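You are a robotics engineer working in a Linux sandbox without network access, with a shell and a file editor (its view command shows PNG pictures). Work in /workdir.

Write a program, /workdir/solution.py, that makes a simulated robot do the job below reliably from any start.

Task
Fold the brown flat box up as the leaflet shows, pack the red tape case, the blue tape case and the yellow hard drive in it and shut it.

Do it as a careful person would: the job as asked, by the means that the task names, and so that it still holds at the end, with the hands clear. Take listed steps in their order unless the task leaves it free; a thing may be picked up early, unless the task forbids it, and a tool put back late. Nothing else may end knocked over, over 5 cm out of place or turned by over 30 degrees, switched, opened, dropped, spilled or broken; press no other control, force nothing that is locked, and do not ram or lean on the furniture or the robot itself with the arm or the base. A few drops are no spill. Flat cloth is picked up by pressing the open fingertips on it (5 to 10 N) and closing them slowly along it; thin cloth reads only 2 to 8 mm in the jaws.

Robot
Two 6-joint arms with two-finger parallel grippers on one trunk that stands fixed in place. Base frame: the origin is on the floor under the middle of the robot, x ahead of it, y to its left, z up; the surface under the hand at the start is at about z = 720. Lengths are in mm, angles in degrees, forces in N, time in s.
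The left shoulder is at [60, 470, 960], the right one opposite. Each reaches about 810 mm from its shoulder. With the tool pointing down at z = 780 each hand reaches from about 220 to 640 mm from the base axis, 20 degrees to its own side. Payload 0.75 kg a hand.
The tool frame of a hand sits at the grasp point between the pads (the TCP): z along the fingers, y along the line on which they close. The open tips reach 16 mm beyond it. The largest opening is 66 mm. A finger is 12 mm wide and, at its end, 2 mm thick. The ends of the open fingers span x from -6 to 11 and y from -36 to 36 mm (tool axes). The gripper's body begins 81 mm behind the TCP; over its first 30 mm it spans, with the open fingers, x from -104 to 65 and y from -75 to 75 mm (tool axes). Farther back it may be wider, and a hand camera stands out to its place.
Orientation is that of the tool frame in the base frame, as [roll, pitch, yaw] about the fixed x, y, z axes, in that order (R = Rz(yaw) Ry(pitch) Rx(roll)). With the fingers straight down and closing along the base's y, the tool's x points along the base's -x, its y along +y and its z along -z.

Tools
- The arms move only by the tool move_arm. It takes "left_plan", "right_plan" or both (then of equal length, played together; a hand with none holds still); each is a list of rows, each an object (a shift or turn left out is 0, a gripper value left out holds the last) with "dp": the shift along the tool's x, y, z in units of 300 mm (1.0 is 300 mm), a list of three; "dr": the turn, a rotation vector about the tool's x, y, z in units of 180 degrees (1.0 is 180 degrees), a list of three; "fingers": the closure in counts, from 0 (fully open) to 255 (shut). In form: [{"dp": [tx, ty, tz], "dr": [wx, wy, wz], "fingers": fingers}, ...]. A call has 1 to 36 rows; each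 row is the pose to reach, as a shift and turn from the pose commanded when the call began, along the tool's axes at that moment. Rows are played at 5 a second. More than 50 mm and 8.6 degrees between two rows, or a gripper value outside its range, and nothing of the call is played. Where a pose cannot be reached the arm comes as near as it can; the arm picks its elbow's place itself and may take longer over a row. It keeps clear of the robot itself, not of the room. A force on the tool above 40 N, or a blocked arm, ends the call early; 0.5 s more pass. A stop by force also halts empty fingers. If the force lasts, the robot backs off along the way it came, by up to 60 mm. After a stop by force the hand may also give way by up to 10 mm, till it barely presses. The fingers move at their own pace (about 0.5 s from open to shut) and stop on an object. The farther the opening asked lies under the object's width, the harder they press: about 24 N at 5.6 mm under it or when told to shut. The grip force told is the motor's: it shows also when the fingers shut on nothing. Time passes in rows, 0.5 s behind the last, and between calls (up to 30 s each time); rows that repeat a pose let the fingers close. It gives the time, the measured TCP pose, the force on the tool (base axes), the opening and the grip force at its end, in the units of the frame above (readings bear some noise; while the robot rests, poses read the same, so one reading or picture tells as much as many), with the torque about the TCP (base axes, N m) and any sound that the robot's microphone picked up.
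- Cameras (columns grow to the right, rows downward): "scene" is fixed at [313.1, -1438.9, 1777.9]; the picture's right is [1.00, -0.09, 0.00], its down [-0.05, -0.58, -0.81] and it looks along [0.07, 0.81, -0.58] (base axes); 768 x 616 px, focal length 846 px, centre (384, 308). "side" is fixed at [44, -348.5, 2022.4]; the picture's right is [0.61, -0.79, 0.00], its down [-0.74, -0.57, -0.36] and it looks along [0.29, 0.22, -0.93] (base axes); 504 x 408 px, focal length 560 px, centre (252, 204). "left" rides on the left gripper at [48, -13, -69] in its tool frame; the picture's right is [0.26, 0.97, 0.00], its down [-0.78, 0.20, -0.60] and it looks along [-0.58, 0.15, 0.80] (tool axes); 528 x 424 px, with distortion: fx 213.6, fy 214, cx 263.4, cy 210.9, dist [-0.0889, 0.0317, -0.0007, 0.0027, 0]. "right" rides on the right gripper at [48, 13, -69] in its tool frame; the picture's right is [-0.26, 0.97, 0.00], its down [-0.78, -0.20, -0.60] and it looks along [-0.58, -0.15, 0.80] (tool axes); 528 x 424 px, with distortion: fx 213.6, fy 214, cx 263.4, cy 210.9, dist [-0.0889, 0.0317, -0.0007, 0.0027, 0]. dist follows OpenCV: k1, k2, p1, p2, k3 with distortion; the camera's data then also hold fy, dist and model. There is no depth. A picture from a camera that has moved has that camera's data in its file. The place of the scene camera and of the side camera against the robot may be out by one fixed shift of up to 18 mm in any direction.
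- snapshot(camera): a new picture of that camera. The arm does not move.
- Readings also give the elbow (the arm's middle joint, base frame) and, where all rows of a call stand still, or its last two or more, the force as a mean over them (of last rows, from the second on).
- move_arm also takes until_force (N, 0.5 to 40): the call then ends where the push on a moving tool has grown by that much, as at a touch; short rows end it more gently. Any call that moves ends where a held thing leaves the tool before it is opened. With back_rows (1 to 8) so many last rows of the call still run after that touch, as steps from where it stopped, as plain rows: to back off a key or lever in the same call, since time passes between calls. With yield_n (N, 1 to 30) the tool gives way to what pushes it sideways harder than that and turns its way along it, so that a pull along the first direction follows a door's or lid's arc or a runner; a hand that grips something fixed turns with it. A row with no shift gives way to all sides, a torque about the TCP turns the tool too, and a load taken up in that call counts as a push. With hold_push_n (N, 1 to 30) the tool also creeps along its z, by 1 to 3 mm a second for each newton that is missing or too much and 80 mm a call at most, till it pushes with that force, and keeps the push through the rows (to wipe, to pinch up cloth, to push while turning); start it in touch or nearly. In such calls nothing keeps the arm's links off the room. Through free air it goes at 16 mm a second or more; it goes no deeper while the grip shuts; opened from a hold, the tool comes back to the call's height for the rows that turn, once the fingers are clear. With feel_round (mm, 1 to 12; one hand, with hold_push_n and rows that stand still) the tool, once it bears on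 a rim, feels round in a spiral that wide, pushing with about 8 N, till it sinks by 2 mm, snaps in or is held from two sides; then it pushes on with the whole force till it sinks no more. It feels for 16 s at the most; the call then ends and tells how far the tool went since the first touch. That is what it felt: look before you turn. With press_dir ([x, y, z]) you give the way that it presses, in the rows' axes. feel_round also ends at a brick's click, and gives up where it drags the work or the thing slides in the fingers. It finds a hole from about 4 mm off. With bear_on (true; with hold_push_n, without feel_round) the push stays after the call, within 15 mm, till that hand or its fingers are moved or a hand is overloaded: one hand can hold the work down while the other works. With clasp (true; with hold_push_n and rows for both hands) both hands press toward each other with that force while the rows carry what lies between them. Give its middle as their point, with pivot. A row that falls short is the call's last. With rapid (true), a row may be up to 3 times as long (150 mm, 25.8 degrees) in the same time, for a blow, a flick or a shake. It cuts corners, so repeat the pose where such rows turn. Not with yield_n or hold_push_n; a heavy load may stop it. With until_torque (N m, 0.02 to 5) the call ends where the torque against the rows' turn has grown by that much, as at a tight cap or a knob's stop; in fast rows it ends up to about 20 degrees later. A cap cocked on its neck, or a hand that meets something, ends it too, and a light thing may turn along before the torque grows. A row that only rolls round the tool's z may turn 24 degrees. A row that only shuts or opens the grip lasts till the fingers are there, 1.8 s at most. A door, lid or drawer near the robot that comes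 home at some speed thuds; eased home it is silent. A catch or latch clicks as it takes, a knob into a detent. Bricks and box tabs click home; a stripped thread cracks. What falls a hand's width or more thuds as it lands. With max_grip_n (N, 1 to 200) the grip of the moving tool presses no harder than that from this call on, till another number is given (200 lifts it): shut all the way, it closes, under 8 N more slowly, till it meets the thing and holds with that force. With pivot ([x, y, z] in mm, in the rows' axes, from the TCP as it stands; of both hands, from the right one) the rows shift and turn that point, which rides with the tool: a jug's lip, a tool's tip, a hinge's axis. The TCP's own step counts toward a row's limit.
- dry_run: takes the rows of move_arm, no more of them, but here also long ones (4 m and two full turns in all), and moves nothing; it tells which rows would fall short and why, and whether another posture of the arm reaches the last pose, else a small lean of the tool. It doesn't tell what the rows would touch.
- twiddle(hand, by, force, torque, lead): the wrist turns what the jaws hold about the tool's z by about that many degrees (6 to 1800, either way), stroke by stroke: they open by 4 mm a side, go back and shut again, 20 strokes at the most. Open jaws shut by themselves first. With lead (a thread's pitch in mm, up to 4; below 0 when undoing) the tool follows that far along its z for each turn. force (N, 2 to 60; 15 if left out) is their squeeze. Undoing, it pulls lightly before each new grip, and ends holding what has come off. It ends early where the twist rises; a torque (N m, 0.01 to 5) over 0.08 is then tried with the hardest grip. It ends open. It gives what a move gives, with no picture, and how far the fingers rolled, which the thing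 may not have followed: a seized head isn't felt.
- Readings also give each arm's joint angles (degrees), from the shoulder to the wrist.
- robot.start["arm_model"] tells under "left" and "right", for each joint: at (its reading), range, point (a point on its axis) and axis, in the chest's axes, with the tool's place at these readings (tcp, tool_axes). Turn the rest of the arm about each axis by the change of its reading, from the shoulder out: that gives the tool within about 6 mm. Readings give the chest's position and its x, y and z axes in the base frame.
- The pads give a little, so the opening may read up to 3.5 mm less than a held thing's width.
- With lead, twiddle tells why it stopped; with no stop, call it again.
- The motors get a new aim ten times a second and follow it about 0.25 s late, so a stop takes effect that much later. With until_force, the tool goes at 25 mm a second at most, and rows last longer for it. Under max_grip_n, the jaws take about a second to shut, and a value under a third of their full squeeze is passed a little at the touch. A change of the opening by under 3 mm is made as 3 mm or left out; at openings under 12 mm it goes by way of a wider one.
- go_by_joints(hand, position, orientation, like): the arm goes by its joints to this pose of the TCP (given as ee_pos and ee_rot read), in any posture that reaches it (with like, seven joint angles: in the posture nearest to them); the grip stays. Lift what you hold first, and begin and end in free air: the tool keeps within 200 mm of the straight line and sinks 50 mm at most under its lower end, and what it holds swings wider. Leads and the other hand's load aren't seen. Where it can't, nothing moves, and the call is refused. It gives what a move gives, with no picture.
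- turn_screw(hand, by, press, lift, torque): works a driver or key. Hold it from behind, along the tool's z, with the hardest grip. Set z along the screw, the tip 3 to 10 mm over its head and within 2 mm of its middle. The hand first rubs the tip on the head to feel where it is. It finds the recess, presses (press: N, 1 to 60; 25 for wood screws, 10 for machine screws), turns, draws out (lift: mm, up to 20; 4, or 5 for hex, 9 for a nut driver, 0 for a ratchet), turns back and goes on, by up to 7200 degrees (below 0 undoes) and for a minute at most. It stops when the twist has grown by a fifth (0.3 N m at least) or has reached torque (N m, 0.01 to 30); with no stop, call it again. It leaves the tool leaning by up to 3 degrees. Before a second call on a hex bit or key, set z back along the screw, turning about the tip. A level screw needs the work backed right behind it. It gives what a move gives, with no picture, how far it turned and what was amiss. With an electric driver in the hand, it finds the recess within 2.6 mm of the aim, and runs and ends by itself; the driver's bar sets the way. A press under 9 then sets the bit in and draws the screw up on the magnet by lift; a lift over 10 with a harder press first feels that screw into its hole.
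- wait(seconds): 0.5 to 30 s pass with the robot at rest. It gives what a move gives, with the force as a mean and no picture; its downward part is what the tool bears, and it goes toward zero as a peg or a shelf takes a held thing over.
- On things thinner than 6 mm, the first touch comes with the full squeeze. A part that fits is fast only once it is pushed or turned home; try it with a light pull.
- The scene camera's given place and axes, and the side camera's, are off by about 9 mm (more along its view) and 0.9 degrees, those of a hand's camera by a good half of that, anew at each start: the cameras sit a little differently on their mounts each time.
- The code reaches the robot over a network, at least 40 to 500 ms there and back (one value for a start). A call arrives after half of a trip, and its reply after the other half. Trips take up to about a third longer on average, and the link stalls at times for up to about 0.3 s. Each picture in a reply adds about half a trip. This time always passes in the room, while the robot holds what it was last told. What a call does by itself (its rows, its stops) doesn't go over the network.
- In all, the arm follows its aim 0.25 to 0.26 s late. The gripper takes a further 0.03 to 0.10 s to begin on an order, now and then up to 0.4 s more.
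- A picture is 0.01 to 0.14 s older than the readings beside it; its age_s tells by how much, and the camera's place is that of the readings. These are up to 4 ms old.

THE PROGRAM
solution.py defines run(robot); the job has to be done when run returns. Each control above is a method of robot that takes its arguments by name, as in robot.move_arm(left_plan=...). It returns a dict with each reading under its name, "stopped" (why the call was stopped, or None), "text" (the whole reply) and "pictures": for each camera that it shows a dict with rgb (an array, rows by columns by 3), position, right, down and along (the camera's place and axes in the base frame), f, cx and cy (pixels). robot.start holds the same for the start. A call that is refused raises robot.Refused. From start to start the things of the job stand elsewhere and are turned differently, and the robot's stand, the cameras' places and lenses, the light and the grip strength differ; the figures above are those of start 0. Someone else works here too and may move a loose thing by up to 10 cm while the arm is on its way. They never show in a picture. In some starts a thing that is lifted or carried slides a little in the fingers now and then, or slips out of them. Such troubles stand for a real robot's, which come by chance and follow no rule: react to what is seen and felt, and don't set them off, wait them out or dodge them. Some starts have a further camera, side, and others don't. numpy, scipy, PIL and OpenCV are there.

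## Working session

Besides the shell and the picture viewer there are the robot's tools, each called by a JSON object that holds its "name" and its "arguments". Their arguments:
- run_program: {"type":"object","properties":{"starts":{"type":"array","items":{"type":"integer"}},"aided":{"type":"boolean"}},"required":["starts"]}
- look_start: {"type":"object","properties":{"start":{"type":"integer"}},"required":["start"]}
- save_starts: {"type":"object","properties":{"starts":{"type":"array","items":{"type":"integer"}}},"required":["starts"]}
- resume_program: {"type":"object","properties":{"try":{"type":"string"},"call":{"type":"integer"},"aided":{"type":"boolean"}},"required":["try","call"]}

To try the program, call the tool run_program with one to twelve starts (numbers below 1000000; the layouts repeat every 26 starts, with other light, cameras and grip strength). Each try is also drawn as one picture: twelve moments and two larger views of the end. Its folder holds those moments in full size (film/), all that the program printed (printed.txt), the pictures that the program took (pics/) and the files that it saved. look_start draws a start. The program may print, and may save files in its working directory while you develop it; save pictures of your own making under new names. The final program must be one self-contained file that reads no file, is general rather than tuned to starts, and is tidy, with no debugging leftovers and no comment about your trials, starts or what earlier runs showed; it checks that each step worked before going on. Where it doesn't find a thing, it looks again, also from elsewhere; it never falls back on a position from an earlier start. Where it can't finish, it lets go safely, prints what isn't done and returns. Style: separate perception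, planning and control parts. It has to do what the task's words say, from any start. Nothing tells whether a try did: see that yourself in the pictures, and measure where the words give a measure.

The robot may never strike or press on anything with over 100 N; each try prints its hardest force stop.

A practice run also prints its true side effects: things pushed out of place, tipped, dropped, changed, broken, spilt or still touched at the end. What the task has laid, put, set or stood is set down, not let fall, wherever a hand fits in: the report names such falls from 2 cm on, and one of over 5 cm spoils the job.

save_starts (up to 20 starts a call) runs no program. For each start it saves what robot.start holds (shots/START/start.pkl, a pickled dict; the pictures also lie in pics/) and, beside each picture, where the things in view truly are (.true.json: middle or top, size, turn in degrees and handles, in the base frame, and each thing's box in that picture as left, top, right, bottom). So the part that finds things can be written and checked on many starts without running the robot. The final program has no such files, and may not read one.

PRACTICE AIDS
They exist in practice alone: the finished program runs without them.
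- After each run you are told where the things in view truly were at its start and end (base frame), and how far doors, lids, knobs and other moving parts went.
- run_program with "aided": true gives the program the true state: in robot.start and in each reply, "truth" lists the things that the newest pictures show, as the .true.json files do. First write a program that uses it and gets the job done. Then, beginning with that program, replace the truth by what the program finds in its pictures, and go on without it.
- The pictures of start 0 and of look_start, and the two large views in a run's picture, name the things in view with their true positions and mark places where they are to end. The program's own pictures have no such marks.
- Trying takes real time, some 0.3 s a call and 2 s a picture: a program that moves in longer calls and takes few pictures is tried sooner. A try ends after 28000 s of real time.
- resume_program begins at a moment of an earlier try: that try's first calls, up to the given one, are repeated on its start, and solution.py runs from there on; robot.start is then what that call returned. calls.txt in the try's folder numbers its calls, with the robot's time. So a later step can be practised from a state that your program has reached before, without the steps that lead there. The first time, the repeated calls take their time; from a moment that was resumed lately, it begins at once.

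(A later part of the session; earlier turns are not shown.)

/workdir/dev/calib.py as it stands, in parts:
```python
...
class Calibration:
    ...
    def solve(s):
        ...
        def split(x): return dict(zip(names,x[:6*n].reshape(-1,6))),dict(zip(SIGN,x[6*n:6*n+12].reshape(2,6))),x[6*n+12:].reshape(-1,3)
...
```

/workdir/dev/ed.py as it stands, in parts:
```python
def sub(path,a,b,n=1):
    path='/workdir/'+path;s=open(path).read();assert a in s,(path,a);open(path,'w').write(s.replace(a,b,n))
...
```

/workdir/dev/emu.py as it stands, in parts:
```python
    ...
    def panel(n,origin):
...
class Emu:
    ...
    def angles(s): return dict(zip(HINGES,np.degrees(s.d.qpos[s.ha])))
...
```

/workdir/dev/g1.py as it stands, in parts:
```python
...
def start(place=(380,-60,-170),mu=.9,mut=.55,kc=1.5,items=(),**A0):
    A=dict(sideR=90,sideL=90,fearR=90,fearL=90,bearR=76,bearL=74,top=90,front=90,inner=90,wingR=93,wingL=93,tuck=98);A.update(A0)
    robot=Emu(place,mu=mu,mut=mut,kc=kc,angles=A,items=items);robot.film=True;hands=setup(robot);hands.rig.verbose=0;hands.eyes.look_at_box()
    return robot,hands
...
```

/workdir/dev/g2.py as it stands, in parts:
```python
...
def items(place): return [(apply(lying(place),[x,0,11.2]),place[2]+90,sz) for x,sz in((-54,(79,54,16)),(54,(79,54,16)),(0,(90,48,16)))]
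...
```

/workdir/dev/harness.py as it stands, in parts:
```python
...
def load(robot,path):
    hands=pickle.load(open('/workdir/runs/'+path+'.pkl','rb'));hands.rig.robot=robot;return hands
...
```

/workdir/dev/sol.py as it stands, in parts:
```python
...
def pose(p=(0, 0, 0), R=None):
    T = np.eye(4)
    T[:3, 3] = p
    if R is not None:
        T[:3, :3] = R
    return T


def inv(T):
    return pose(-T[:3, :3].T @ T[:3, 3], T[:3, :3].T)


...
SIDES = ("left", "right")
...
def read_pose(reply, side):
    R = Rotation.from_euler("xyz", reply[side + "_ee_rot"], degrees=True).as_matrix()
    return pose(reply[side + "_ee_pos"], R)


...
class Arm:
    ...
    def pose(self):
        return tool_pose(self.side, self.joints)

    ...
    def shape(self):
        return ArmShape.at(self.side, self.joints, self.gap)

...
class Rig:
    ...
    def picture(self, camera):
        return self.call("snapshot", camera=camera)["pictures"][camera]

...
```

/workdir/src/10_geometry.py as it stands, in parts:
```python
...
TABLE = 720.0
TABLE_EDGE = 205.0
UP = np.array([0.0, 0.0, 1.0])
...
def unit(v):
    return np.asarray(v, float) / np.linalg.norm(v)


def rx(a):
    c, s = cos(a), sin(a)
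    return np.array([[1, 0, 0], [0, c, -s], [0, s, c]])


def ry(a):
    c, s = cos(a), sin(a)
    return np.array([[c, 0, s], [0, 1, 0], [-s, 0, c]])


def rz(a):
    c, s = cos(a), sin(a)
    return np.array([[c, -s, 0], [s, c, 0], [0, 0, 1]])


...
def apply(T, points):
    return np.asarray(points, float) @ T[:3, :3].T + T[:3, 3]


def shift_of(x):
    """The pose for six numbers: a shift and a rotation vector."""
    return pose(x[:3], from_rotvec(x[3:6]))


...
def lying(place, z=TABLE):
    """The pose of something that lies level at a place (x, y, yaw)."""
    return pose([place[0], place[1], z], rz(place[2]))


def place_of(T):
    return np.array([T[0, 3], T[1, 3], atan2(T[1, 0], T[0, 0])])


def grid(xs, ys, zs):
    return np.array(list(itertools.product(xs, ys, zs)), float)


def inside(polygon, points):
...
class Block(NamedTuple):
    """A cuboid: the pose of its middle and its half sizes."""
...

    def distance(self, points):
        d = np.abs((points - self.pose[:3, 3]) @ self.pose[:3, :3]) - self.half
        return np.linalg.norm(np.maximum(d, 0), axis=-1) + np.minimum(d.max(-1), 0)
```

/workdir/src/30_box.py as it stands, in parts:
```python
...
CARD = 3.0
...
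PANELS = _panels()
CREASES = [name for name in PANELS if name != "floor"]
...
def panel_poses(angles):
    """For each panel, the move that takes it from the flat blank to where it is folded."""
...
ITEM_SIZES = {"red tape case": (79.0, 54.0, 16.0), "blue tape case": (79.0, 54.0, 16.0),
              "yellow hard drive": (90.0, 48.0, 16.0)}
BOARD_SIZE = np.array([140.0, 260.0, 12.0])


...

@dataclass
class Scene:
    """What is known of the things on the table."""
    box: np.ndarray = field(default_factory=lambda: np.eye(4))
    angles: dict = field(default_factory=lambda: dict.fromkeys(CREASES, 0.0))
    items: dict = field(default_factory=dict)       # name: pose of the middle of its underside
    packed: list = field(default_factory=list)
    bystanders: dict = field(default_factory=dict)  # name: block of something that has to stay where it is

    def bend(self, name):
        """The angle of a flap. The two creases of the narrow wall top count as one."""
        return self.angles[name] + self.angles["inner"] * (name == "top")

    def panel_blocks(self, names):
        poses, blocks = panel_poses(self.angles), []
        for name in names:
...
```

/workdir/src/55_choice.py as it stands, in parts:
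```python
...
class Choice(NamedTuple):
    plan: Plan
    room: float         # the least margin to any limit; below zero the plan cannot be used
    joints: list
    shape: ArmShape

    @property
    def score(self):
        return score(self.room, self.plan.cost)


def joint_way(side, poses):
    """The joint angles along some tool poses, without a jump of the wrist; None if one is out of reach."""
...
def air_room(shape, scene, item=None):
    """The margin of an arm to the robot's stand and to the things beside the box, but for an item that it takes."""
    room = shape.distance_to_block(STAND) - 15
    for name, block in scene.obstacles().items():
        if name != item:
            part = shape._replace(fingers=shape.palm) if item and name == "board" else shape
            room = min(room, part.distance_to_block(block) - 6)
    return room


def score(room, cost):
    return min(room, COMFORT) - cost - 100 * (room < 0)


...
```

View /workdir/viz/m.png

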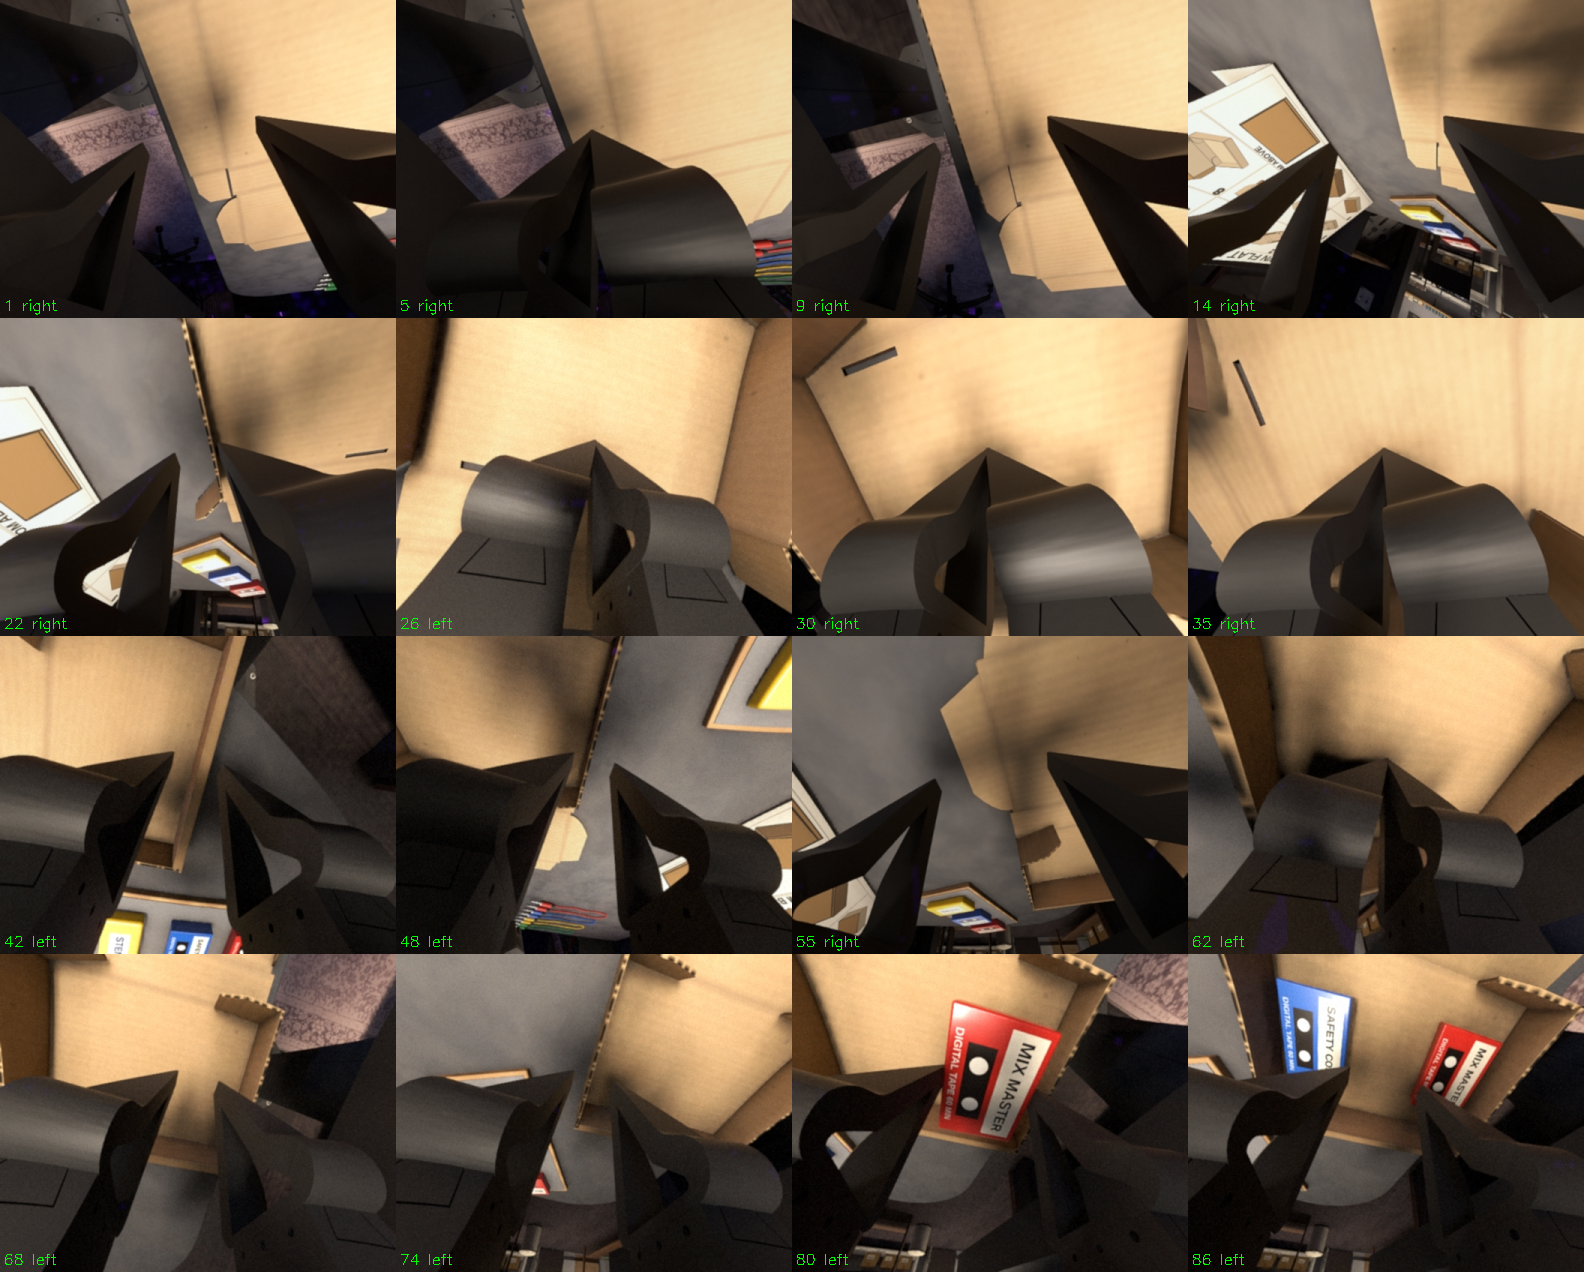

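```bash
cd /workdir/dev; cat > p0.py <<'E'
from harness import *
import json,glob
for s in range(26):
    d=pickle.load(open(f'../shots/{s}/start.pkl','rb'));P=d['pictures'];o=[]
    for k in SIDES:
        p=P[k];T=inv(read_pose(d,k))@pose(p['position'],np.array([p['right'],p['down'],p['along']]).T);o+=[T[:3,3].round(0),(T[:3,2]*100).round(0)]
    sc=P['scene'];L=[t for f in glob.glob(f'../shots/{s}/pics/*.true.json') for t in json.load(open(f))['things'] if 'leaf' in t['name']]
    print(s,*o[:2],o[2],P['left']['rgb'].shape[:2],P['left']['f'],P['left'].get('model'),np.round(sc['position']),sc['rgb'].shape[:2],sc['f'],sc.get('dist'),P['side'].get('dist'),L[:1] and {k:v for k,v in L[0].items() if k in('centre','yaw','size')})
E
python3 p0.py; python3 - <<'E'
import pickle,cv2,numpy as np
t=[cv2.resize(pickle.load(open(f'/workdir/shots/{s}/start.pkl','rb'))['pictures']['scene']['rgb'],(300,240),interpolation=cv2.INTER_AREA) for s in range(26)]
for i,x in enumerate(t): cv2.putText(x,str(i),(3,18),0,.6,(0,255,0),2)
t+=[t[0]*0]*4
cv2.imwrite('/workdir/viz/m.png',np.vstack([np.hstack(t[i:i+6]) for i in range(0,30,6)])[...,::-1])
E
```

```text
0 [ 48. -14. -70.] [-58.  15.  80.] [ 48.  12. -70.] (424, 528) 213.6 radial [  313. -1439.  1778.] (616, 768) 846.2 None None []
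1 [ 49. -12. -70.] [-58.  15.  80.] [ 48.  13. -70.] (424, 528) 213.6 radial [-502.  667. 2079.] (616, 768) 846.2 None None []
2 [ 49. -13. -71.] [-58.  15.  80.] [ 48.  13. -70.] (424, 528) 213.6 radial [ 229. -807. 1370.] (616, 768) 616.0 None None []
3 [ 48. -13. -70.] [-58.  15.  80.] [ 48.  13. -70.] (424, 528) 213.6 radial [-238.  306. 1884.] (616, 768) 846.2 None None []
4 [ 47. -12. -70.] [-58.  15.  80.] [ 47.  13. -70.] (424, 528) 213.6 radial [-354. -961. 1555.] (616, 768) 846.2 None None []
5 [ 46. -13. -70.] [-58.  15.  80.] [ 48.  13. -70.] (424, 528) 213.6 radial [   83. -1438.  1838.] (616, 768) 846.2 None None []
6 [ 47. -14. -70.] [-58.  15.  80.] [ 48.  12. -70.] (424, 528) 213.6 radial [ 127.  360. 1572.] (616, 768) 674.7 None None []
7 [ 48. -13. -70.] [-58.  15.  80.] [ 48.  12. -70.] (424, 528) 213.6 radial [-201.  448. 1345.] (616, 768) 846.2 None None []
8 [ 47. -13. -70.] [-58.  15.  80.] [ 48.  12. -70.] (424, 528) 213.6 radial [ -476. -1064.  1886.] (616, 768) 846.2 None None []
9 [ 49. -13. -71.] [-58.  15.  80.] [ 48.  13. -70.] (424, 528) 213.6 radial [ 831. -430. 1379.] (616, 768) 627.0 None None []
10 [ 47. -12. -71.] [-58.  15.  80.] [ 47.  12. -70.] (424, 528) 213.6 radial [  -1. -825. 1762.] (616, 768) 846.2 None None []
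11 [ 49. -13. -71.] [-58.  15.  80.] [ 48.  13. -70.] (424, 528) 213.6 radial [ 699.  419. 1552.] (616, 768) 846.2 None None []
12 [ 49. -12. -71.] [-58.  15.  80.] [ 48.  13. -70.] (424, 528) 213.6 radial [  76. -551. 1572.] (616, 768) 701.6 None None []
13 [ 48. -11. -70.] [-58.  15.  80.] [ 47.  13. -70.] (424, 528) 213.6 radial [  -84. -1065.  1474.] (616, 768) 846.2 None None []
14 [ 48. -14. -70.] [-58.  15.  80.] [ 48.  12. -70.] (424, 528) 213.6 radial [ -65.  334. 1447.] (616, 768) 790.3 None None []
15 [ 46. -12. -70.] [-58.  15.  80.] [ 48.  12. -70.] (424, 528) 213.6 radial [ 250. -826. 1290.] (616, 768) 676.2 None None []
16 [ 48. -12. -70.] [-58.  15.  80.] [ 47.  13. -69.] (424, 528) 213.6 radial [ 188. -725. 1345.] (616, 768) 623.8 None None []
17 [ 47. -14. -71.] [-58.  15.  80.] [ 48.  12. -70.] (424, 528) 213.6 radial [ 225.  977. 1589.] (616, 768) 846.2 None None []
18 [ 49. -12. -70.] [-58.  15.  80.] [ 48.  13. -70.] (424, 528) 213.6 radial [  98. -822. 1309.] (616, 768) 702.9 None None []
19 [ 47. -12. -70.] [-58.  15.  80.] [ 47.  12. -70.] (424, 528) 213.6 radial [ 334.  347. 1566.] (616, 768) 823.8 None None []
20 [ 47. -14. -71.] [-58.  15.  80.] [ 48.  12. -70.] (424, 528) 213.6 radial [-153.  437. 1431.] (616, 768) 842.9 None None []
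21 [ 47. -12. -70.] [-58.  15.  80.] [ 48.  12. -69.] (424, 528) 213.6 radial [ 393. -543. 1558.] (616, 768) 553.2 None None []
22 [ 48. -12. -70.] [-58.  15.  80.] [ 48.  13. -70.] (424, 528) 213.6 radial [ 206. -700. 1423.] (616, 768) 672.2 None None []
23 [ 49. -13. -70.] [-58.  15.  80.] [ 48.  13. -70.] (424, 528) 213.6 radial [ 761. -593. 1473.] (616, 768) 637.3 None None []
24 [ 47. -13. -70.] [-58.  15.  80.] [ 47.  12. -69.] (424, 528) 213.6 radial [ 271. -732. 1424.] (616, 768) 658.6 None None []
25 [ 47. -11. -70.] [-58.  15.  80.] [ 47.  13. -70.] (424, 528) 213.6 radial [-289.  314. 1761.] (616, 768) 846.2 None None []
```

View /workdir/viz/m.png

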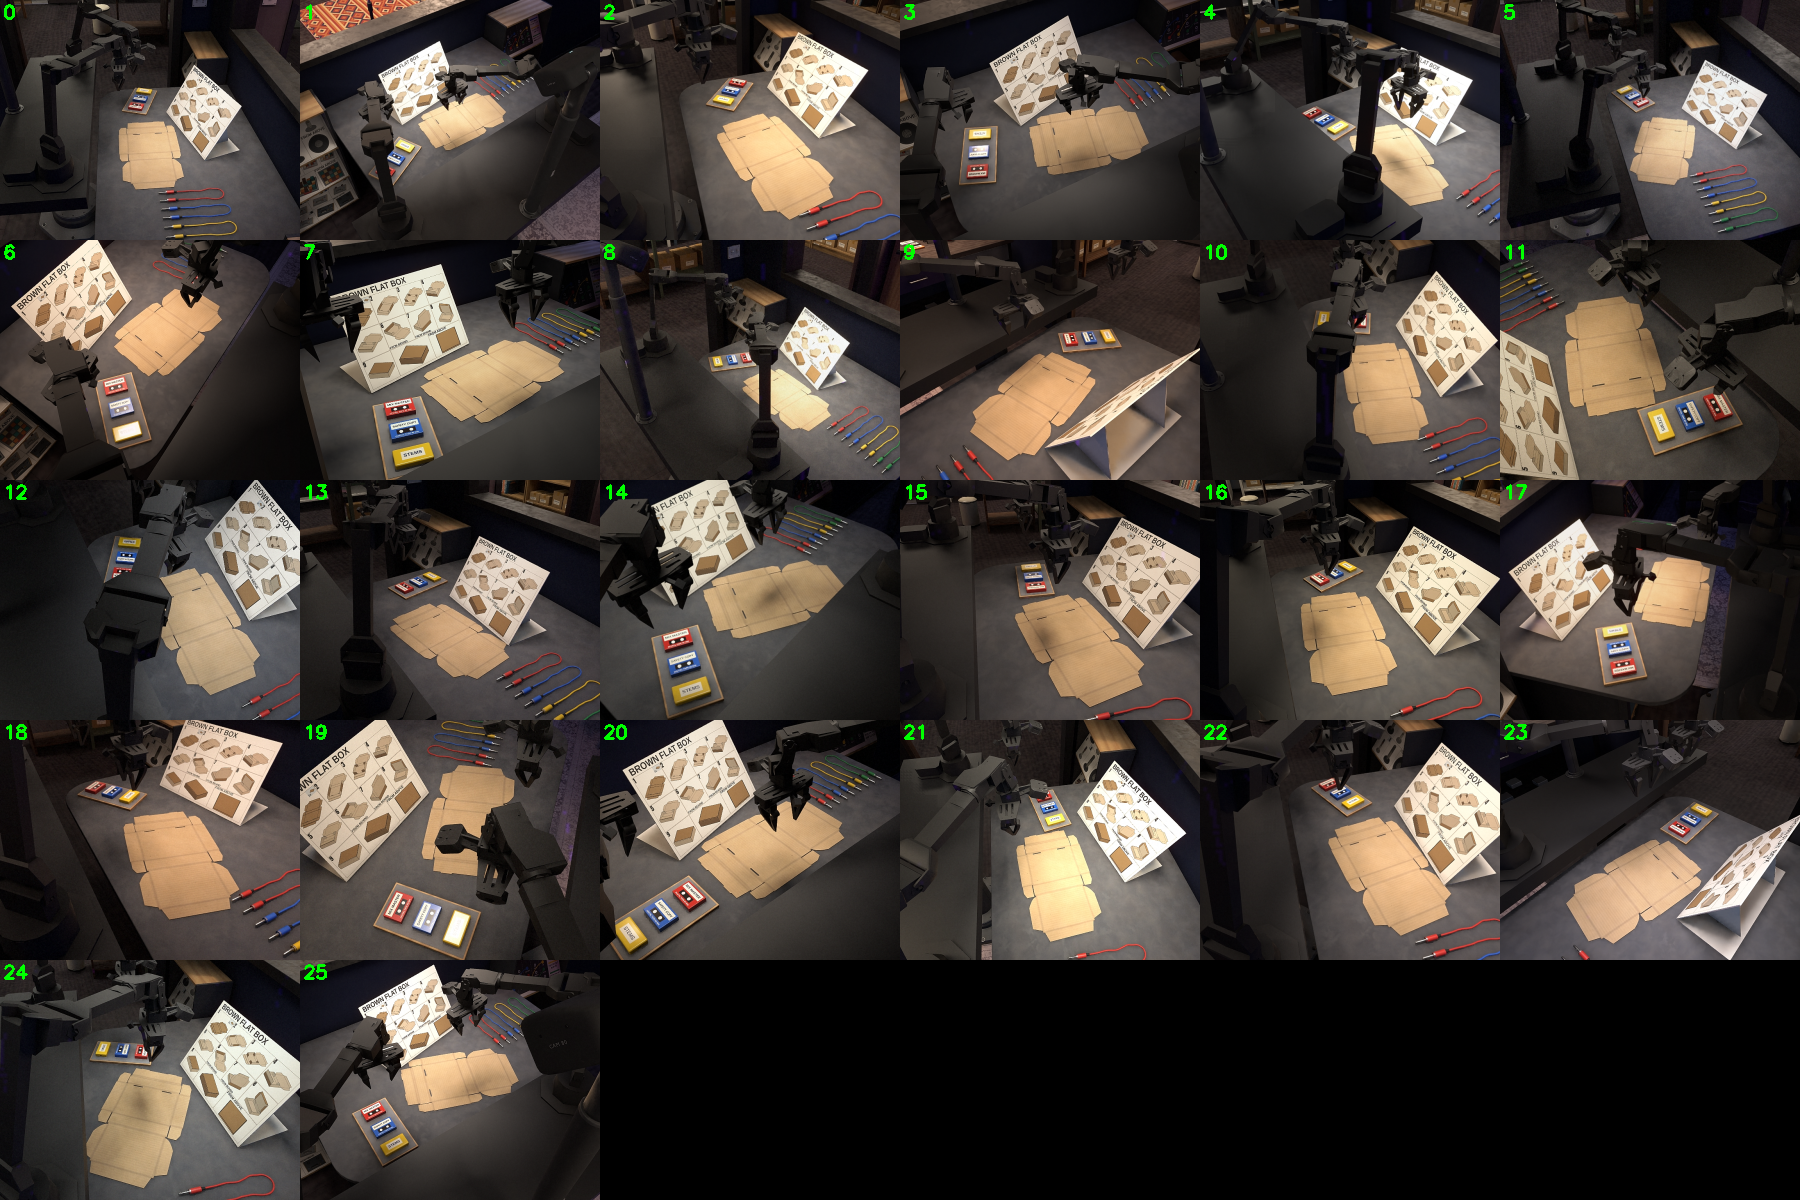

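```bash
cd /workdir
cat > src/40_views.py <<'E'
# ======================================================================================================
# Perception: pictures, and two ways to find a known shape in them
# ======================================================================================================

def ramp(x, low, high):
    return np.clip((x - low) / (high - low), 0, 1)


class View:
    """A picture freed of distortion, the pose of its camera, and maps (0 to 1) of what its pixels look like."""

    def __init__(self, name, picture, camera, grey):
        self.name, self.camera = name, camera
        self.slack = np.repeat([0.8, 0.2] if name in SIDES else [0.3, 0.02], 3)     # how well that pose is known
        distortion, self.centre = np.array(picture.get("dist", np.zeros(5))), np.array([picture["cx"], picture["cy"]]) - 0.5
        self.focal = picture["f"] * (0.94 if distortion.any() else 1.0)
        lens = lambda fx, fy: np.array([[fx, 0, self.centre[0]], [0, fy, self.centre[1]], [0, 0, 1]])
        rgba = np.dstack([picture["rgb"], np.ones(picture["rgb"].shape[:2])]).astype("f4")
        rgba = cv2.undistort(rgba, lens(picture["f"], picture.get("fy", picture["f"])), distortion, None, lens(self.focal, self.focal))
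        red, green, blue, filled = cv2.split(cv2.GaussianBlur(rgba, (0, 0), 0.8))
        self.known = cv2.erode((filled > 0.99).astype("f4"), np.ones((5, 5)), borderValue=0)
        self.light, self.lit = 0.6 * red + 0.4 * green, ramp(np.maximum(red, blue), 22, 45)
        self.tint = np.log(np.dstack([(red + 6) / (green + 6), (green + 6) / (blue + 6)])) - np.float32(grey)
        x, y = cv2.split(self.tint)
        self.colours = {"red": ramp(x - 1.2 * np.abs(y), 0.12, 0.35) * self.lit,
                        "blue": ramp(-x - y, 0.16, 0.4) * ramp(-y, 0.05, 0.15) * self.lit,
                        "yellow": ramp(y - 1.6 * np.abs(x), 0.22, 0.42) * self.lit}
        self.card = ramp(0.5 * x + 0.87 * y, 0.07, 0.17) * ramp(y - 0.35 * x, 0, 0.08) * (1 - self.colours["yellow"]) * self.lit
        level = np.percentile(self.light[self.card > 0.8], 70) if (self.card > 0.8).sum() > 500 else 190.0
        self.white = ramp(self.light / level, 0.75, 0.95) * ramp(np.hypot(x, y), 0.16, 0.1)

    def pixels(self, local):
        """Where points, given in the camera's frame, lie in the picture."""
        return local[..., :2] * (self.focal / np.maximum(local[..., 2:], 1e-3)) + self.centre

    def project(self, points):
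        return self.pixels(apply(inv(self.camera), points))

    def sample(self, image, pixels):
        """The values of a map at some pixels; zero outside the picture."""
        rows = np.clip(pixels, -9, 9999).astype("f4").reshape(len(pixels), -1, 2) if pixels.size else None
        return np.zeros(pixels.shape[:-1]) if rows is None else cv2.remap(image, rows, None, cv2.INTER_LINEAR).reshape(pixels.shape[:-1])

    def hide(self, solids, margin):
        """Marks as unknown what lies behind the convex hulls of some sets of points, with a margin in pixels."""
        free = np.ones(self.known.shape, "u1")
        for points in solids:
            local = apply(inv(self.camera), points)
            front, behind = local[local[:, 2] > 8][:, None], local[local[:, 2] <= 8]
            if len(front):
                cuts = front + (behind - front) * (front[..., 2:] - 8) / (front[..., 2:] - behind[:, 2:])
                pixels = self.pixels(np.vstack([front[:, 0], cuts.reshape(-1, 3)]))
                cv2.fillConvexPoly(free, cv2.convexHull(pixels.round().astype("i4")), 0)
        self.known = self.known * cv2.erode(free, cv2.getStructuringElement(cv2.MORPH_ELLIPSE, (2 * margin + 1,) * 2))

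    def slopes(self, image, pixels, normals, offsets):
        """How a map falls across some edges, at several distances from them; and its mean there."""
        across = np.concatenate([offsets[:1] - [1, 0.5], offsets, offsets[-1:] + [0.5, 1]])
        places = pixels[:, None] + across[:, None] * normals[:, None]
        along = 2 * normals[:, None, ::-1] * [1, -1]
        profile = sum(self.sample(image, places + k * along) for k in (-1, 0, 1)) / 3
        return profile[:, :-4] - profile[:, 4:], (profile[:, :-4] + profile[:, 4:]) / 2


class Probe(NamedTuple):
    """Points that ride on a thing, and the map of a view that tells how well each pixel suits them."""
    view: View
    points: np.ndarray
    suits: np.ndarray


def search(probes, middle, spans, steps):
    """The level place (x, y, yaw) near a middle at which the probes collect the most, and how much that is."""
    xs, ys, yaws = (m + np.arange(-(span // step), span // step + 1) * step for m, span, step in zip(middle, spans, steps))
    shifts, total = grid(xs, ys, [TABLE]), np.zeros((len(yaws), len(xs) * len(ys)))
    for view, points, suits in probes:
        moved = apply(inv(view.camera), shifts)[:, None].astype("f4")
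        for row, yaw in zip(total, yaws if len(points) else ()):
            row += view.sample(suits, view.pixels(moved + (points @ rz(yaw).T @ view.camera[:3, :3]).astype("f4"))).sum(1)
    turn, shift = np.unravel_index(total.argmax(), total.shape)
    return np.array([*shifts[shift, :2], yaws[turn]]), total.max()


class Edges(NamedTuple):
    """The points of a thing's edges that a camera sees, in the frames of the thing's parts.

    Each has three places: on the edge, a little farther along it with the outside to the right, and across the rim.
    """
    part: np.ndarray
    places: np.ndarray

    def at(self, poses):
        T = poses[self.part]
        return self.places @ T[:, :3, :3].transpose(0, 2, 1) + T[:, None, :3, 3]

    def drawn(self, view, poses):
        """In a picture: their pixels, their outward normals, their lengths, and the widths of their rims."""
        pixels, onward, beyond = view.project(self.at(poses)).transpose(1, 0, 2)
        lengths = np.linalg.norm(onward - pixels, axis=1) + 1e-9
        normals = (onward - pixels)[:, ::-1] * [-1, 1] / lengths[:, None]
        return pixels, normals, lengths, np.maximum(((beyond - pixels) * normals).sum(1), 0)


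class Fit(NamedTuple):
    x: np.ndarray
    cameras: list               # the corrected pose of each view's camera
    information: np.ndarray     # of the pictures, on x and then on each camera's six numbers
    spread: np.ndarray          # how well x is known
    found: int                  # edge points that agree with the pictures
    sought: int


def match(shape, view, x, reach):
    """The visible edges of a shape, and for each the edge of the picture that lies within a reach (mm) of it."""
    poses = shape.poses(x)
    edges = shape.edges(poses, view)
    pixels, normals, lengths, rims = edges.drawn(view, poses)
    scale = view.focal / np.maximum(apply(inv(view.camera), edges.at(poses)[:, 0])[:, 2], 30)
    reaches = np.clip(reach * scale, 2.0, 30.0)
    offsets = np.arange(-np.ceil(reaches.max(initial=2)), np.ceil(reaches.max(initial=2)) + 0.1, 0.5)
    strength = shape.strength(view, pixels, normals, rims, offsets)
    rows, best = np.arange(len(pixels)), (strength * ramp(np.abs(offsets) / reaches[:, None], 1.6, 0.4)).argmax(1)
    before, peak, after = (strength[rows, np.clip(best + k, 0, len(offsets) - 1)] for k in (-1, 0, 1))
    offset = offsets[best] + np.clip((before - after) / np.minimum(before - 2 * peak + after, -1e-6), -2, 2) / 4
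    noise = np.hypot(np.hypot(0.3, 0.35 * scale), (reaches - 2) / 4)
    return edges, pixels + offset[:, None] * normals, normals, ramp(peak, 0.25, 1) * np.minimum(lengths / 3, 1), noise


def fit(shape, views, x, spread, reaches):
    """Moves the numbers x of a shape, and each camera a little, until the shape's edges lie on those in the views."""
    count, views = len(x), [copy.copy(view) for view in views]
    given, prior = [view.camera for view in views], np.concatenate([spread] + [view.slack for view in views]) ** -2.0
    change = np.zeros(len(prior))
    for reach in reaches:
        matches = [match(shape, view, x + change[:count], reach) for view in views]
        for _ in range(3):
            here, *nudged = (shape.poses(x + change[:count] + step) for step in np.vstack([np.zeros(count), np.eye(count) * 0.01]))
            H, pull, found = np.zeros((len(prior), len(prior))), prior * change, 0
            for index, (view, (edges, aims, normals, weights, noise)) in enumerate(zip(views, matches)):
                points, J = edges.at(here)[:, 0], np.zeros((len(aims), len(prior)))
                local = apply(inv(view.camera), points)
                error = ((view.pixels(local) - aims) * normals).sum(1) / noise
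                slope = np.column_stack([normals, -(normals * local[:, :2]).sum(1) / local[:, 2]]) * (view.focal / local[:, 2] / noise)[:, None]
                for column, poses in enumerate(nudged):
                    J[:, column] = ((edges.at(poses)[:, 0] - points) @ view.camera[:3, :3] * slope).sum(1) / 0.01
                J[:, count + 6 * index:][:, :6] = -np.hstack([slope, np.radians(np.cross(local, slope))])
                share = weights / (1 + (error / 1.5) ** 2) / 8      # neighbouring points err together
                H, pull = H + J.T @ (J * share[:, None]), pull + J.T @ (share * error)
                found += int(((np.abs(error) < 2.5) & (weights > 0.2)).sum())
            change -= np.linalg.solve(H + np.diag(prior), pull)
            for view, camera, shift in zip(views, given, change[count:].reshape(-1, 6)):
                view.camera = camera @ shift_of(shift)
    return Fit(x + change[:count], [view.camera for view in views], H, np.diag(np.linalg.inv(H + np.diag(prior)))[:count] ** 0.5,
               found, sum(len(aims) for _, aims, *_ in matches))
E
cat > src/42_shapes.py <<'E'
# ======================================================================================================
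# Perception: how the box and the other things look
# ======================================================================================================

NAMES = list(PANELS)
CHART_CORNER = np.array([-160, -190])


def _chart():
    """For each square millimetre of the flat blank, the index of its panel, or -1."""
    cells = grid(range(320), range(510), [0])[:, :2] + CHART_CORNER + 0.5
    return np.max([np.where(inside(PANELS[name].outline, cells), index, -1) for index, name in enumerate(NAMES)], 0).reshape(320, 510)


CHART = _chart()


def panel_at(points):
    cells = np.clip(points[..., :2] - CHART_CORNER, 0, np.array(CHART.shape) - 1).astype(int)
    return CHART[cells[..., 0], cells[..., 1]]


def along_outline(outline, pitch):
    """Points along a polygon, and its direction there."""
    legs = [(a, b, int(np.linalg.norm(b - a) / pitch)) for a, b in zip(outline, np.roll(outline, -1, 0))]
    return np.array([[a + (b - a) * (i + 0.5) / n, unit(b - a)] for a, b, n in legs for i in range(n)]).transpose(1, 0, 2)


def _panel_rims():
    """Points round every panel: its index, the place, the direction, and the panel whose crease it lies on or 0."""
    rims = []
    for index, name in enumerate(NAMES):
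        for point, way in zip(*along_outline(PANELS[name].outline, 6)):
            other = panel_at(point + 1.3 * way[::-1] * [1, -1])
            crease = other if PANELS[NAMES[other]].parent == name else index * (PANELS[name].parent == NAMES[other])
            rims.append((index, [*point, 0], [*way, 0], crease * (other >= 0)))
    return [np.array(column) for column in zip(*rims)]


RIM_PANEL, RIM_POINTS, RIM_WAYS, RIM_CREASE = _panel_rims()
RIM_OUT = np.cross(RIM_WAYS, UP)
FACE_POINTS = np.array([point for point in grid(np.arange(-137, 138, 9.8), np.arange(-161, 295, 9.8), [CARD / 2])
                        if len(set(panel_at(point + grid((-2.5, 2.5), (-2.5, 2.5), [0])))) == 1 and panel_at(point) >= 0])
FACE_PANEL = panel_at(FACE_POINTS)


def on_panels(poses, panels, points):
    return np.einsum("nij,nj->ni", poses[panels, :3, :3], points) + poses[panels, :3, 3]


def behind_card(poses, eye, points, farthest=0.999):
    """For each point, whether the line of sight to it passes through a panel."""
    eyes = np.einsum("pji,pj->pi", poses[:, :3, :3], eye - poses[:, :3, 3])[:, None]
    rays = (points - eye) @ poses[:, :3, :3]
    share = (CARD / 2 - eyes[..., 2]) / np.where(rays[..., 2] == 0, 1e-9, rays[..., 2])
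    return ((panel_at(eyes + share[..., None] * rays) == np.arange(len(poses))[:, None]) & (share > 0) & (share < farthest)).any(0)


class BoxShape:
    """The box in pictures. Its numbers are its place and the angles of its creases."""

    def __init__(self, trusted=NAMES):
        self.trusted = np.isin(RIM_PANEL, [NAMES.index(name) for name in trusted])

    @staticmethod
    def numbers(scene):
        return np.array([*place_of(scene.box), *(scene.angles[name] for name in CREASES)])

    @staticmethod
    def poses(x):
        return lying(x[:3]) @ np.array(list(panel_poses(dict(zip(CREASES, x[3:]))).values()))

    def edges(self, poses, view):
        """The edges of the faces that are turned to the camera. A crease shows as an edge once it is bent."""
        eye, parents = view.camera[:3, 3], [NAMES.index(PANELS[name].parent or name) for name in NAMES]
        bends = np.degrees(np.arccos(np.clip((poses[:, :3, 2] * poses[parents, :3, 2]).sum(1), -1, 1)))[RIM_CREASE]
        upper = (((eye - poses[:, :3, 3]) * poses[:, :3, 2]).sum(1) > CARD / 2)[RIM_PANEL, None]
        near = RIM_POINTS + UP * CARD * upper - RIM_OUT * np.minimum(bends, 90)[:, None] / 60 * np.where(upper, 1, -0.5)
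        beyond = near - UP * CARD * np.where(upper, 1, -1) * (RIM_CREASE == 0)[:, None]
        chosen = np.flatnonzero(self.trusted & ((RIM_CREASE == 0) | (bends > 25)))
        points = on_panels(poses, RIM_PANEL[chosen], (near - RIM_OUT)[chosen])
        shown = view.sample(view.plain, view.project(points)) > 0.9
        chosen = chosen[shown][~behind_card(poses, eye, points[shown])]
        return Edges(RIM_PANEL[chosen], np.stack([near, near + RIM_WAYS * np.where(upper, 3, -3), beyond], 1)[chosen])

    @staticmethod
    def strength(view, pixels, normals, rims, offsets):
        """The rim of corrugated card is dark: the light falls at its inner side, and may rise again at its outer one."""
        fall, inner = view.slopes(view.light, pixels, normals, offsets)
        drop, outer = view.slopes(view.light, pixels + rims[:, None] * normals, normals, offsets)
        return (np.maximum(fall, 0) + np.maximum(-drop, 0)) / ((inner + outer).mean(1, keepdims=True) / 2 + 15) / 0.16

    def agreement(self, x, views):
        """How strongly the views speak for the trusted panels being as x has them."""
        poses, total = self.poses(x), 0.0
        chosen = np.isin(FACE_PANEL, RIM_PANEL[self.trusted])
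        faces = on_panels(poses, FACE_PANEL[chosen], FACE_POINTS[chosen])
        for view in views:
            pixels, normals, lengths, rims = self.edges(poses, view).drawn(view, poses)
            strength = self.strength(view, pixels, normals, rims, np.arange(-1, 1.1, 0.5) if view.name in SIDES else np.arange(-0.5, 0.6, 0.5))
            _, cell, sharing = np.unique((pixels // 3) @ [1, 4096], return_inverse=True, return_counts=True)
            total += (ramp(strength.max(1), 0.2, 1) - 0.4) @ (np.minimum(lengths / 2, 1) / sharing[cell])
            total -= 0.7 * view.sample(view.bare, view.project(faces)).sum()
        return total

    def probes(self, x, views, margin):
        """Points on the card have to look like card, and those beside its outline must not."""
        poses, home, probes = self.poses(x), inv(lying(x[:3])), []
        rim = np.flatnonzero(self.trusted)[::3]
        inner, outer = (on_panels(poses, RIM_PANEL[rim], (RIM_POINTS + UP * CARD / 2 + RIM_OUT * out)[rim]) for out in (-margin, margin))
        for view in views:
            on_card = lambda points: behind_card(poses, view.camera[:3, 3], points, np.inf)
            probes += [Probe(view, apply(home, inner[on_card(inner)]), view.card * view.plain - view.bare),
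                       Probe(view, apply(home, outer[~on_card(outer)]), -view.card * view.plain)]
        return probes


def find_box(shape, views, x, spans):
    """The numbers of the box after a search for its place, within some spans of where x has it, and their score."""
    place, _ = search(shape.probes(x, views, 9), x[:3], spans, (9, 9, 4))
    x = np.concatenate([place, x[3:]])
    place, total = search(shape.probes(x, views, 3.5), place, (9, 9, 5), (3, 3, 1.25))
    return np.concatenate([place, x[3:]]), total


def plate_probes(view, outline, lay, margin, face, beside):
    """Probes for a flat face: points within its outline and points beside it, laid in place by a pose."""
    points, ways = (np.pad(part, ((0, 0), (0, 1))) for part in along_outline(outline, outline.max() / 5))
    out = np.cross(ways, UP) * margin
    return [Probe(view, apply(lay, np.vstack([points - out, points[::2] * 0.5])), face * view.known),
            Probe(view, apply(lay, points + out), beside * view.known)]


def rectangle(length, width):
    return np.array([[1, -1], [1, 1], [-1, 1], [-1, -1]]) * [length / 2, width / 2]


class ItemShape:
    """An item in pictures. Its numbers are its place, the height of its underside, and two tilts."""

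    def __init__(self, name, panels):
        self.colour, self.size, self.panels = name.split()[0], np.array(ITEM_SIZES[name]), panels

    @staticmethod
    def poses(x):
        return (lying(x[:3], x[3]) @ pose(R=ry(x[4]) @ rx(x[5])))[None]

    def look(self, view):
        return np.maximum(view.colours[self.colour], view.white)

    def edges(self, poses, view):
        """Its outline against what lies behind: the foot of the sides that face the camera, the top of the others."""
        points, ways = (np.pad(part, ((0, 0), (0, 1))) for part in along_outline(rectangle(*self.size[:2]), 4))
        eye = view.camera[:3, 3]
        averted = ((apply(inv(poses[0]), eye) - points) * np.cross(ways, UP)).sum(1) < 0
        points = points + UP * self.size[2] * averted[:, None]
        there = apply(poses[0], points)
        chosen = (view.sample(view.known, view.project(there)) > 0.9) & ~behind_card(self.panels, eye, there)
        return Edges(np.zeros(chosen.sum(), int), np.stack([points, points + 3 * ways, points], 1)[chosen])

    def strength(self, view, pixels, normals, rims, offsets):
        return view.slopes(self.look(view), pixels, normals, offsets)[0] / 0.45

    def probes(self, views, margin):
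        probes = []
        for view in views:
            colour = view.colours[self.colour]
            face = colour + 0.3 * view.white - 0.6 * view.lit * (1 - self.look(view))
            probes += plate_probes(view, rectangle(*self.size[:2]), pose(UP * 22), margin, face, -colour)
        return probes


LEAFLET = (420.0, 297.0)
LEAFLET_LAY = pose(R=rx(60)) @ pose([0, LEAFLET[1] / 2, 0])     # it leans back from its lower edge, toward +y


def find_leaflet(views, near):
    """The block of the bright leaflet that stands on the table; None if no view shows it."""
    def probes(margin):
        return [probe for view in views for bright in [view.light * (1 - 0.5 * view.card) / 255]
                for probe in plate_probes(view, rectangle(*LEAFLET), LEAFLET_LAY, margin, bright - 0.3, 0.3 - np.maximum(bright, 0.3))]

    place, _ = search(probes(25), [near[0] + 150, near[1], -90], (260, 400, 100), (20, 20, 10))
    place, _ = search(probes(10), place, (24, 24, 10), (6, 6, 2))
    place, total = search(probes(4), place, (6, 6, 2), (2, 2, 0.7))
    half = np.array([LEAFLET[0] / 2 + 4, LEAFLET[1] / 2 + 4, 20])
    return Block(lying(place) @ LEAFLET_LAY @ pose([0, 0, 3 - half[2]]), half) if total > 4 else None


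def find_clutter(views, panels):
    """Whatever lies on the grey table beside the box, as the views show it in the main."""
    xs, ys = np.arange(TABLE_EDGE + 10, 820, Clutter.PITCH), np.arange(-760, 560, Clutter.PITCH)
    cells, votes, voters = grid(xs, ys, [TABLE + 6]).reshape(len(xs), len(ys), 3), 0.0, 1e-9
    for view in map(copy.copy, views):
        view.hide([block.corners for block in panels], 4)
        marked = np.maximum(ramp(np.linalg.norm(view.tint, axis=2), 0.17, 0.27) * view.lit, view.white)
        pixels, local = view.project(cells), apply(inv(view.camera), cells)
        weight = view.sample(view.known, pixels) * np.minimum(view.focal * (view.camera[2, 3] - TABLE) / (local ** 2).sum(2), 0.6) ** 2
        votes, voters = votes + weight * cv2.dilate(view.sample(marked, pixels), np.ones((3, 3))), voters + weight
    taken = cv2.morphologyEx((votes > 0.45 * np.maximum(voters, 0.03)).astype("u1"), cv2.MORPH_CLOSE, np.ones((5, 5)))
    filled = np.zeros_like(taken)
    for outline in cv2.findContours(taken, cv2.RETR_EXTERNAL, cv2.CHAIN_APPROX_SIMPLE)[0]:
        if cv2.contourArea(outline) > 12:
            cv2.fillConvexPoly(filled, cv2.convexHull(outline), 1)
    return Clutter(np.array([xs[0], ys[0]]), cv2.distanceTransform(1 - filled, cv2.DIST_L2, 5) * Clutter.PITCH)
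E
cat > /tmp/e1.py <<'E'
from ed import *
sub('src/10_geometry.py','''    def distance(self, points):
        d = np.abs(''','''    @property
    def corners(self):
        return apply(self.pose, grid(*[(-1, 1)] * 3) * self.half)

    def distance(self, points):
        d = np.abs(''')
sub('src/30_box.py','''BOARD_SIZE = np.array([140.0, 260.0, 12.0])
''','')
sub('src/30_box.py','''@dataclass
class Scene:''','''class Clutter(NamedTuple):
    """The low things on the table, as a map of the distance to the nearest of them."""
    corner: np.ndarray
    room: np.ndarray
    PITCH, HEIGHT = 2.5, 13.0

    def distance(self, points):
        cells = np.clip((points[..., :2] - self.corner) / self.PITCH + 0.5, 0, np.array(self.room.shape) - 1).astype(int)
        return np.hypot(self.room[cells[..., 0], cells[..., 1]], np.maximum(points[..., 2] - TABLE - self.HEIGHT, 0))


@dataclass
class Scene:''')
sub('src/30_box.py','# name: block of something that has to stay where it is','# name: block or map of something that has to stay where it is')
sub('src/55_choice.py','name == "board"','name == "clutter"')
E
cd dev; PYTHONPATH=. python3 /tmp/e1.py; cat ed.py; grep -n "BOARD_SIZE" *.py | grep -v ^sol
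```

```text
def sub(path,a,b,n=1):
    path='/workdir/'+path;s=open(path).read();assert a in s,(path,a);open(path,'w').write(s.replace(a,b,n))
def between(path,a,b,new):
    path='/workdir/'+path;s=open(path).read();i=s.index(a);j=s.index(b,i) if b else len(s);open(path,'w').write(s[:i]+new+s[j:])
f1.py:6:hands.scene.bystanders['board']=Block(lying([521,272,28],726),BOARD_SIZE/2)
harness.py:57:            if n=='small work board': s.scene.bystanders['board']=Block(lying([*t['centre'][:2],t['yaw']],726),BOARD_SIZE/2)
m3.py:5:    S.bystanders['board']=Block(lying([*w['centre'][:2],w['yaw']],726),BOARD_SIZE/2)
```

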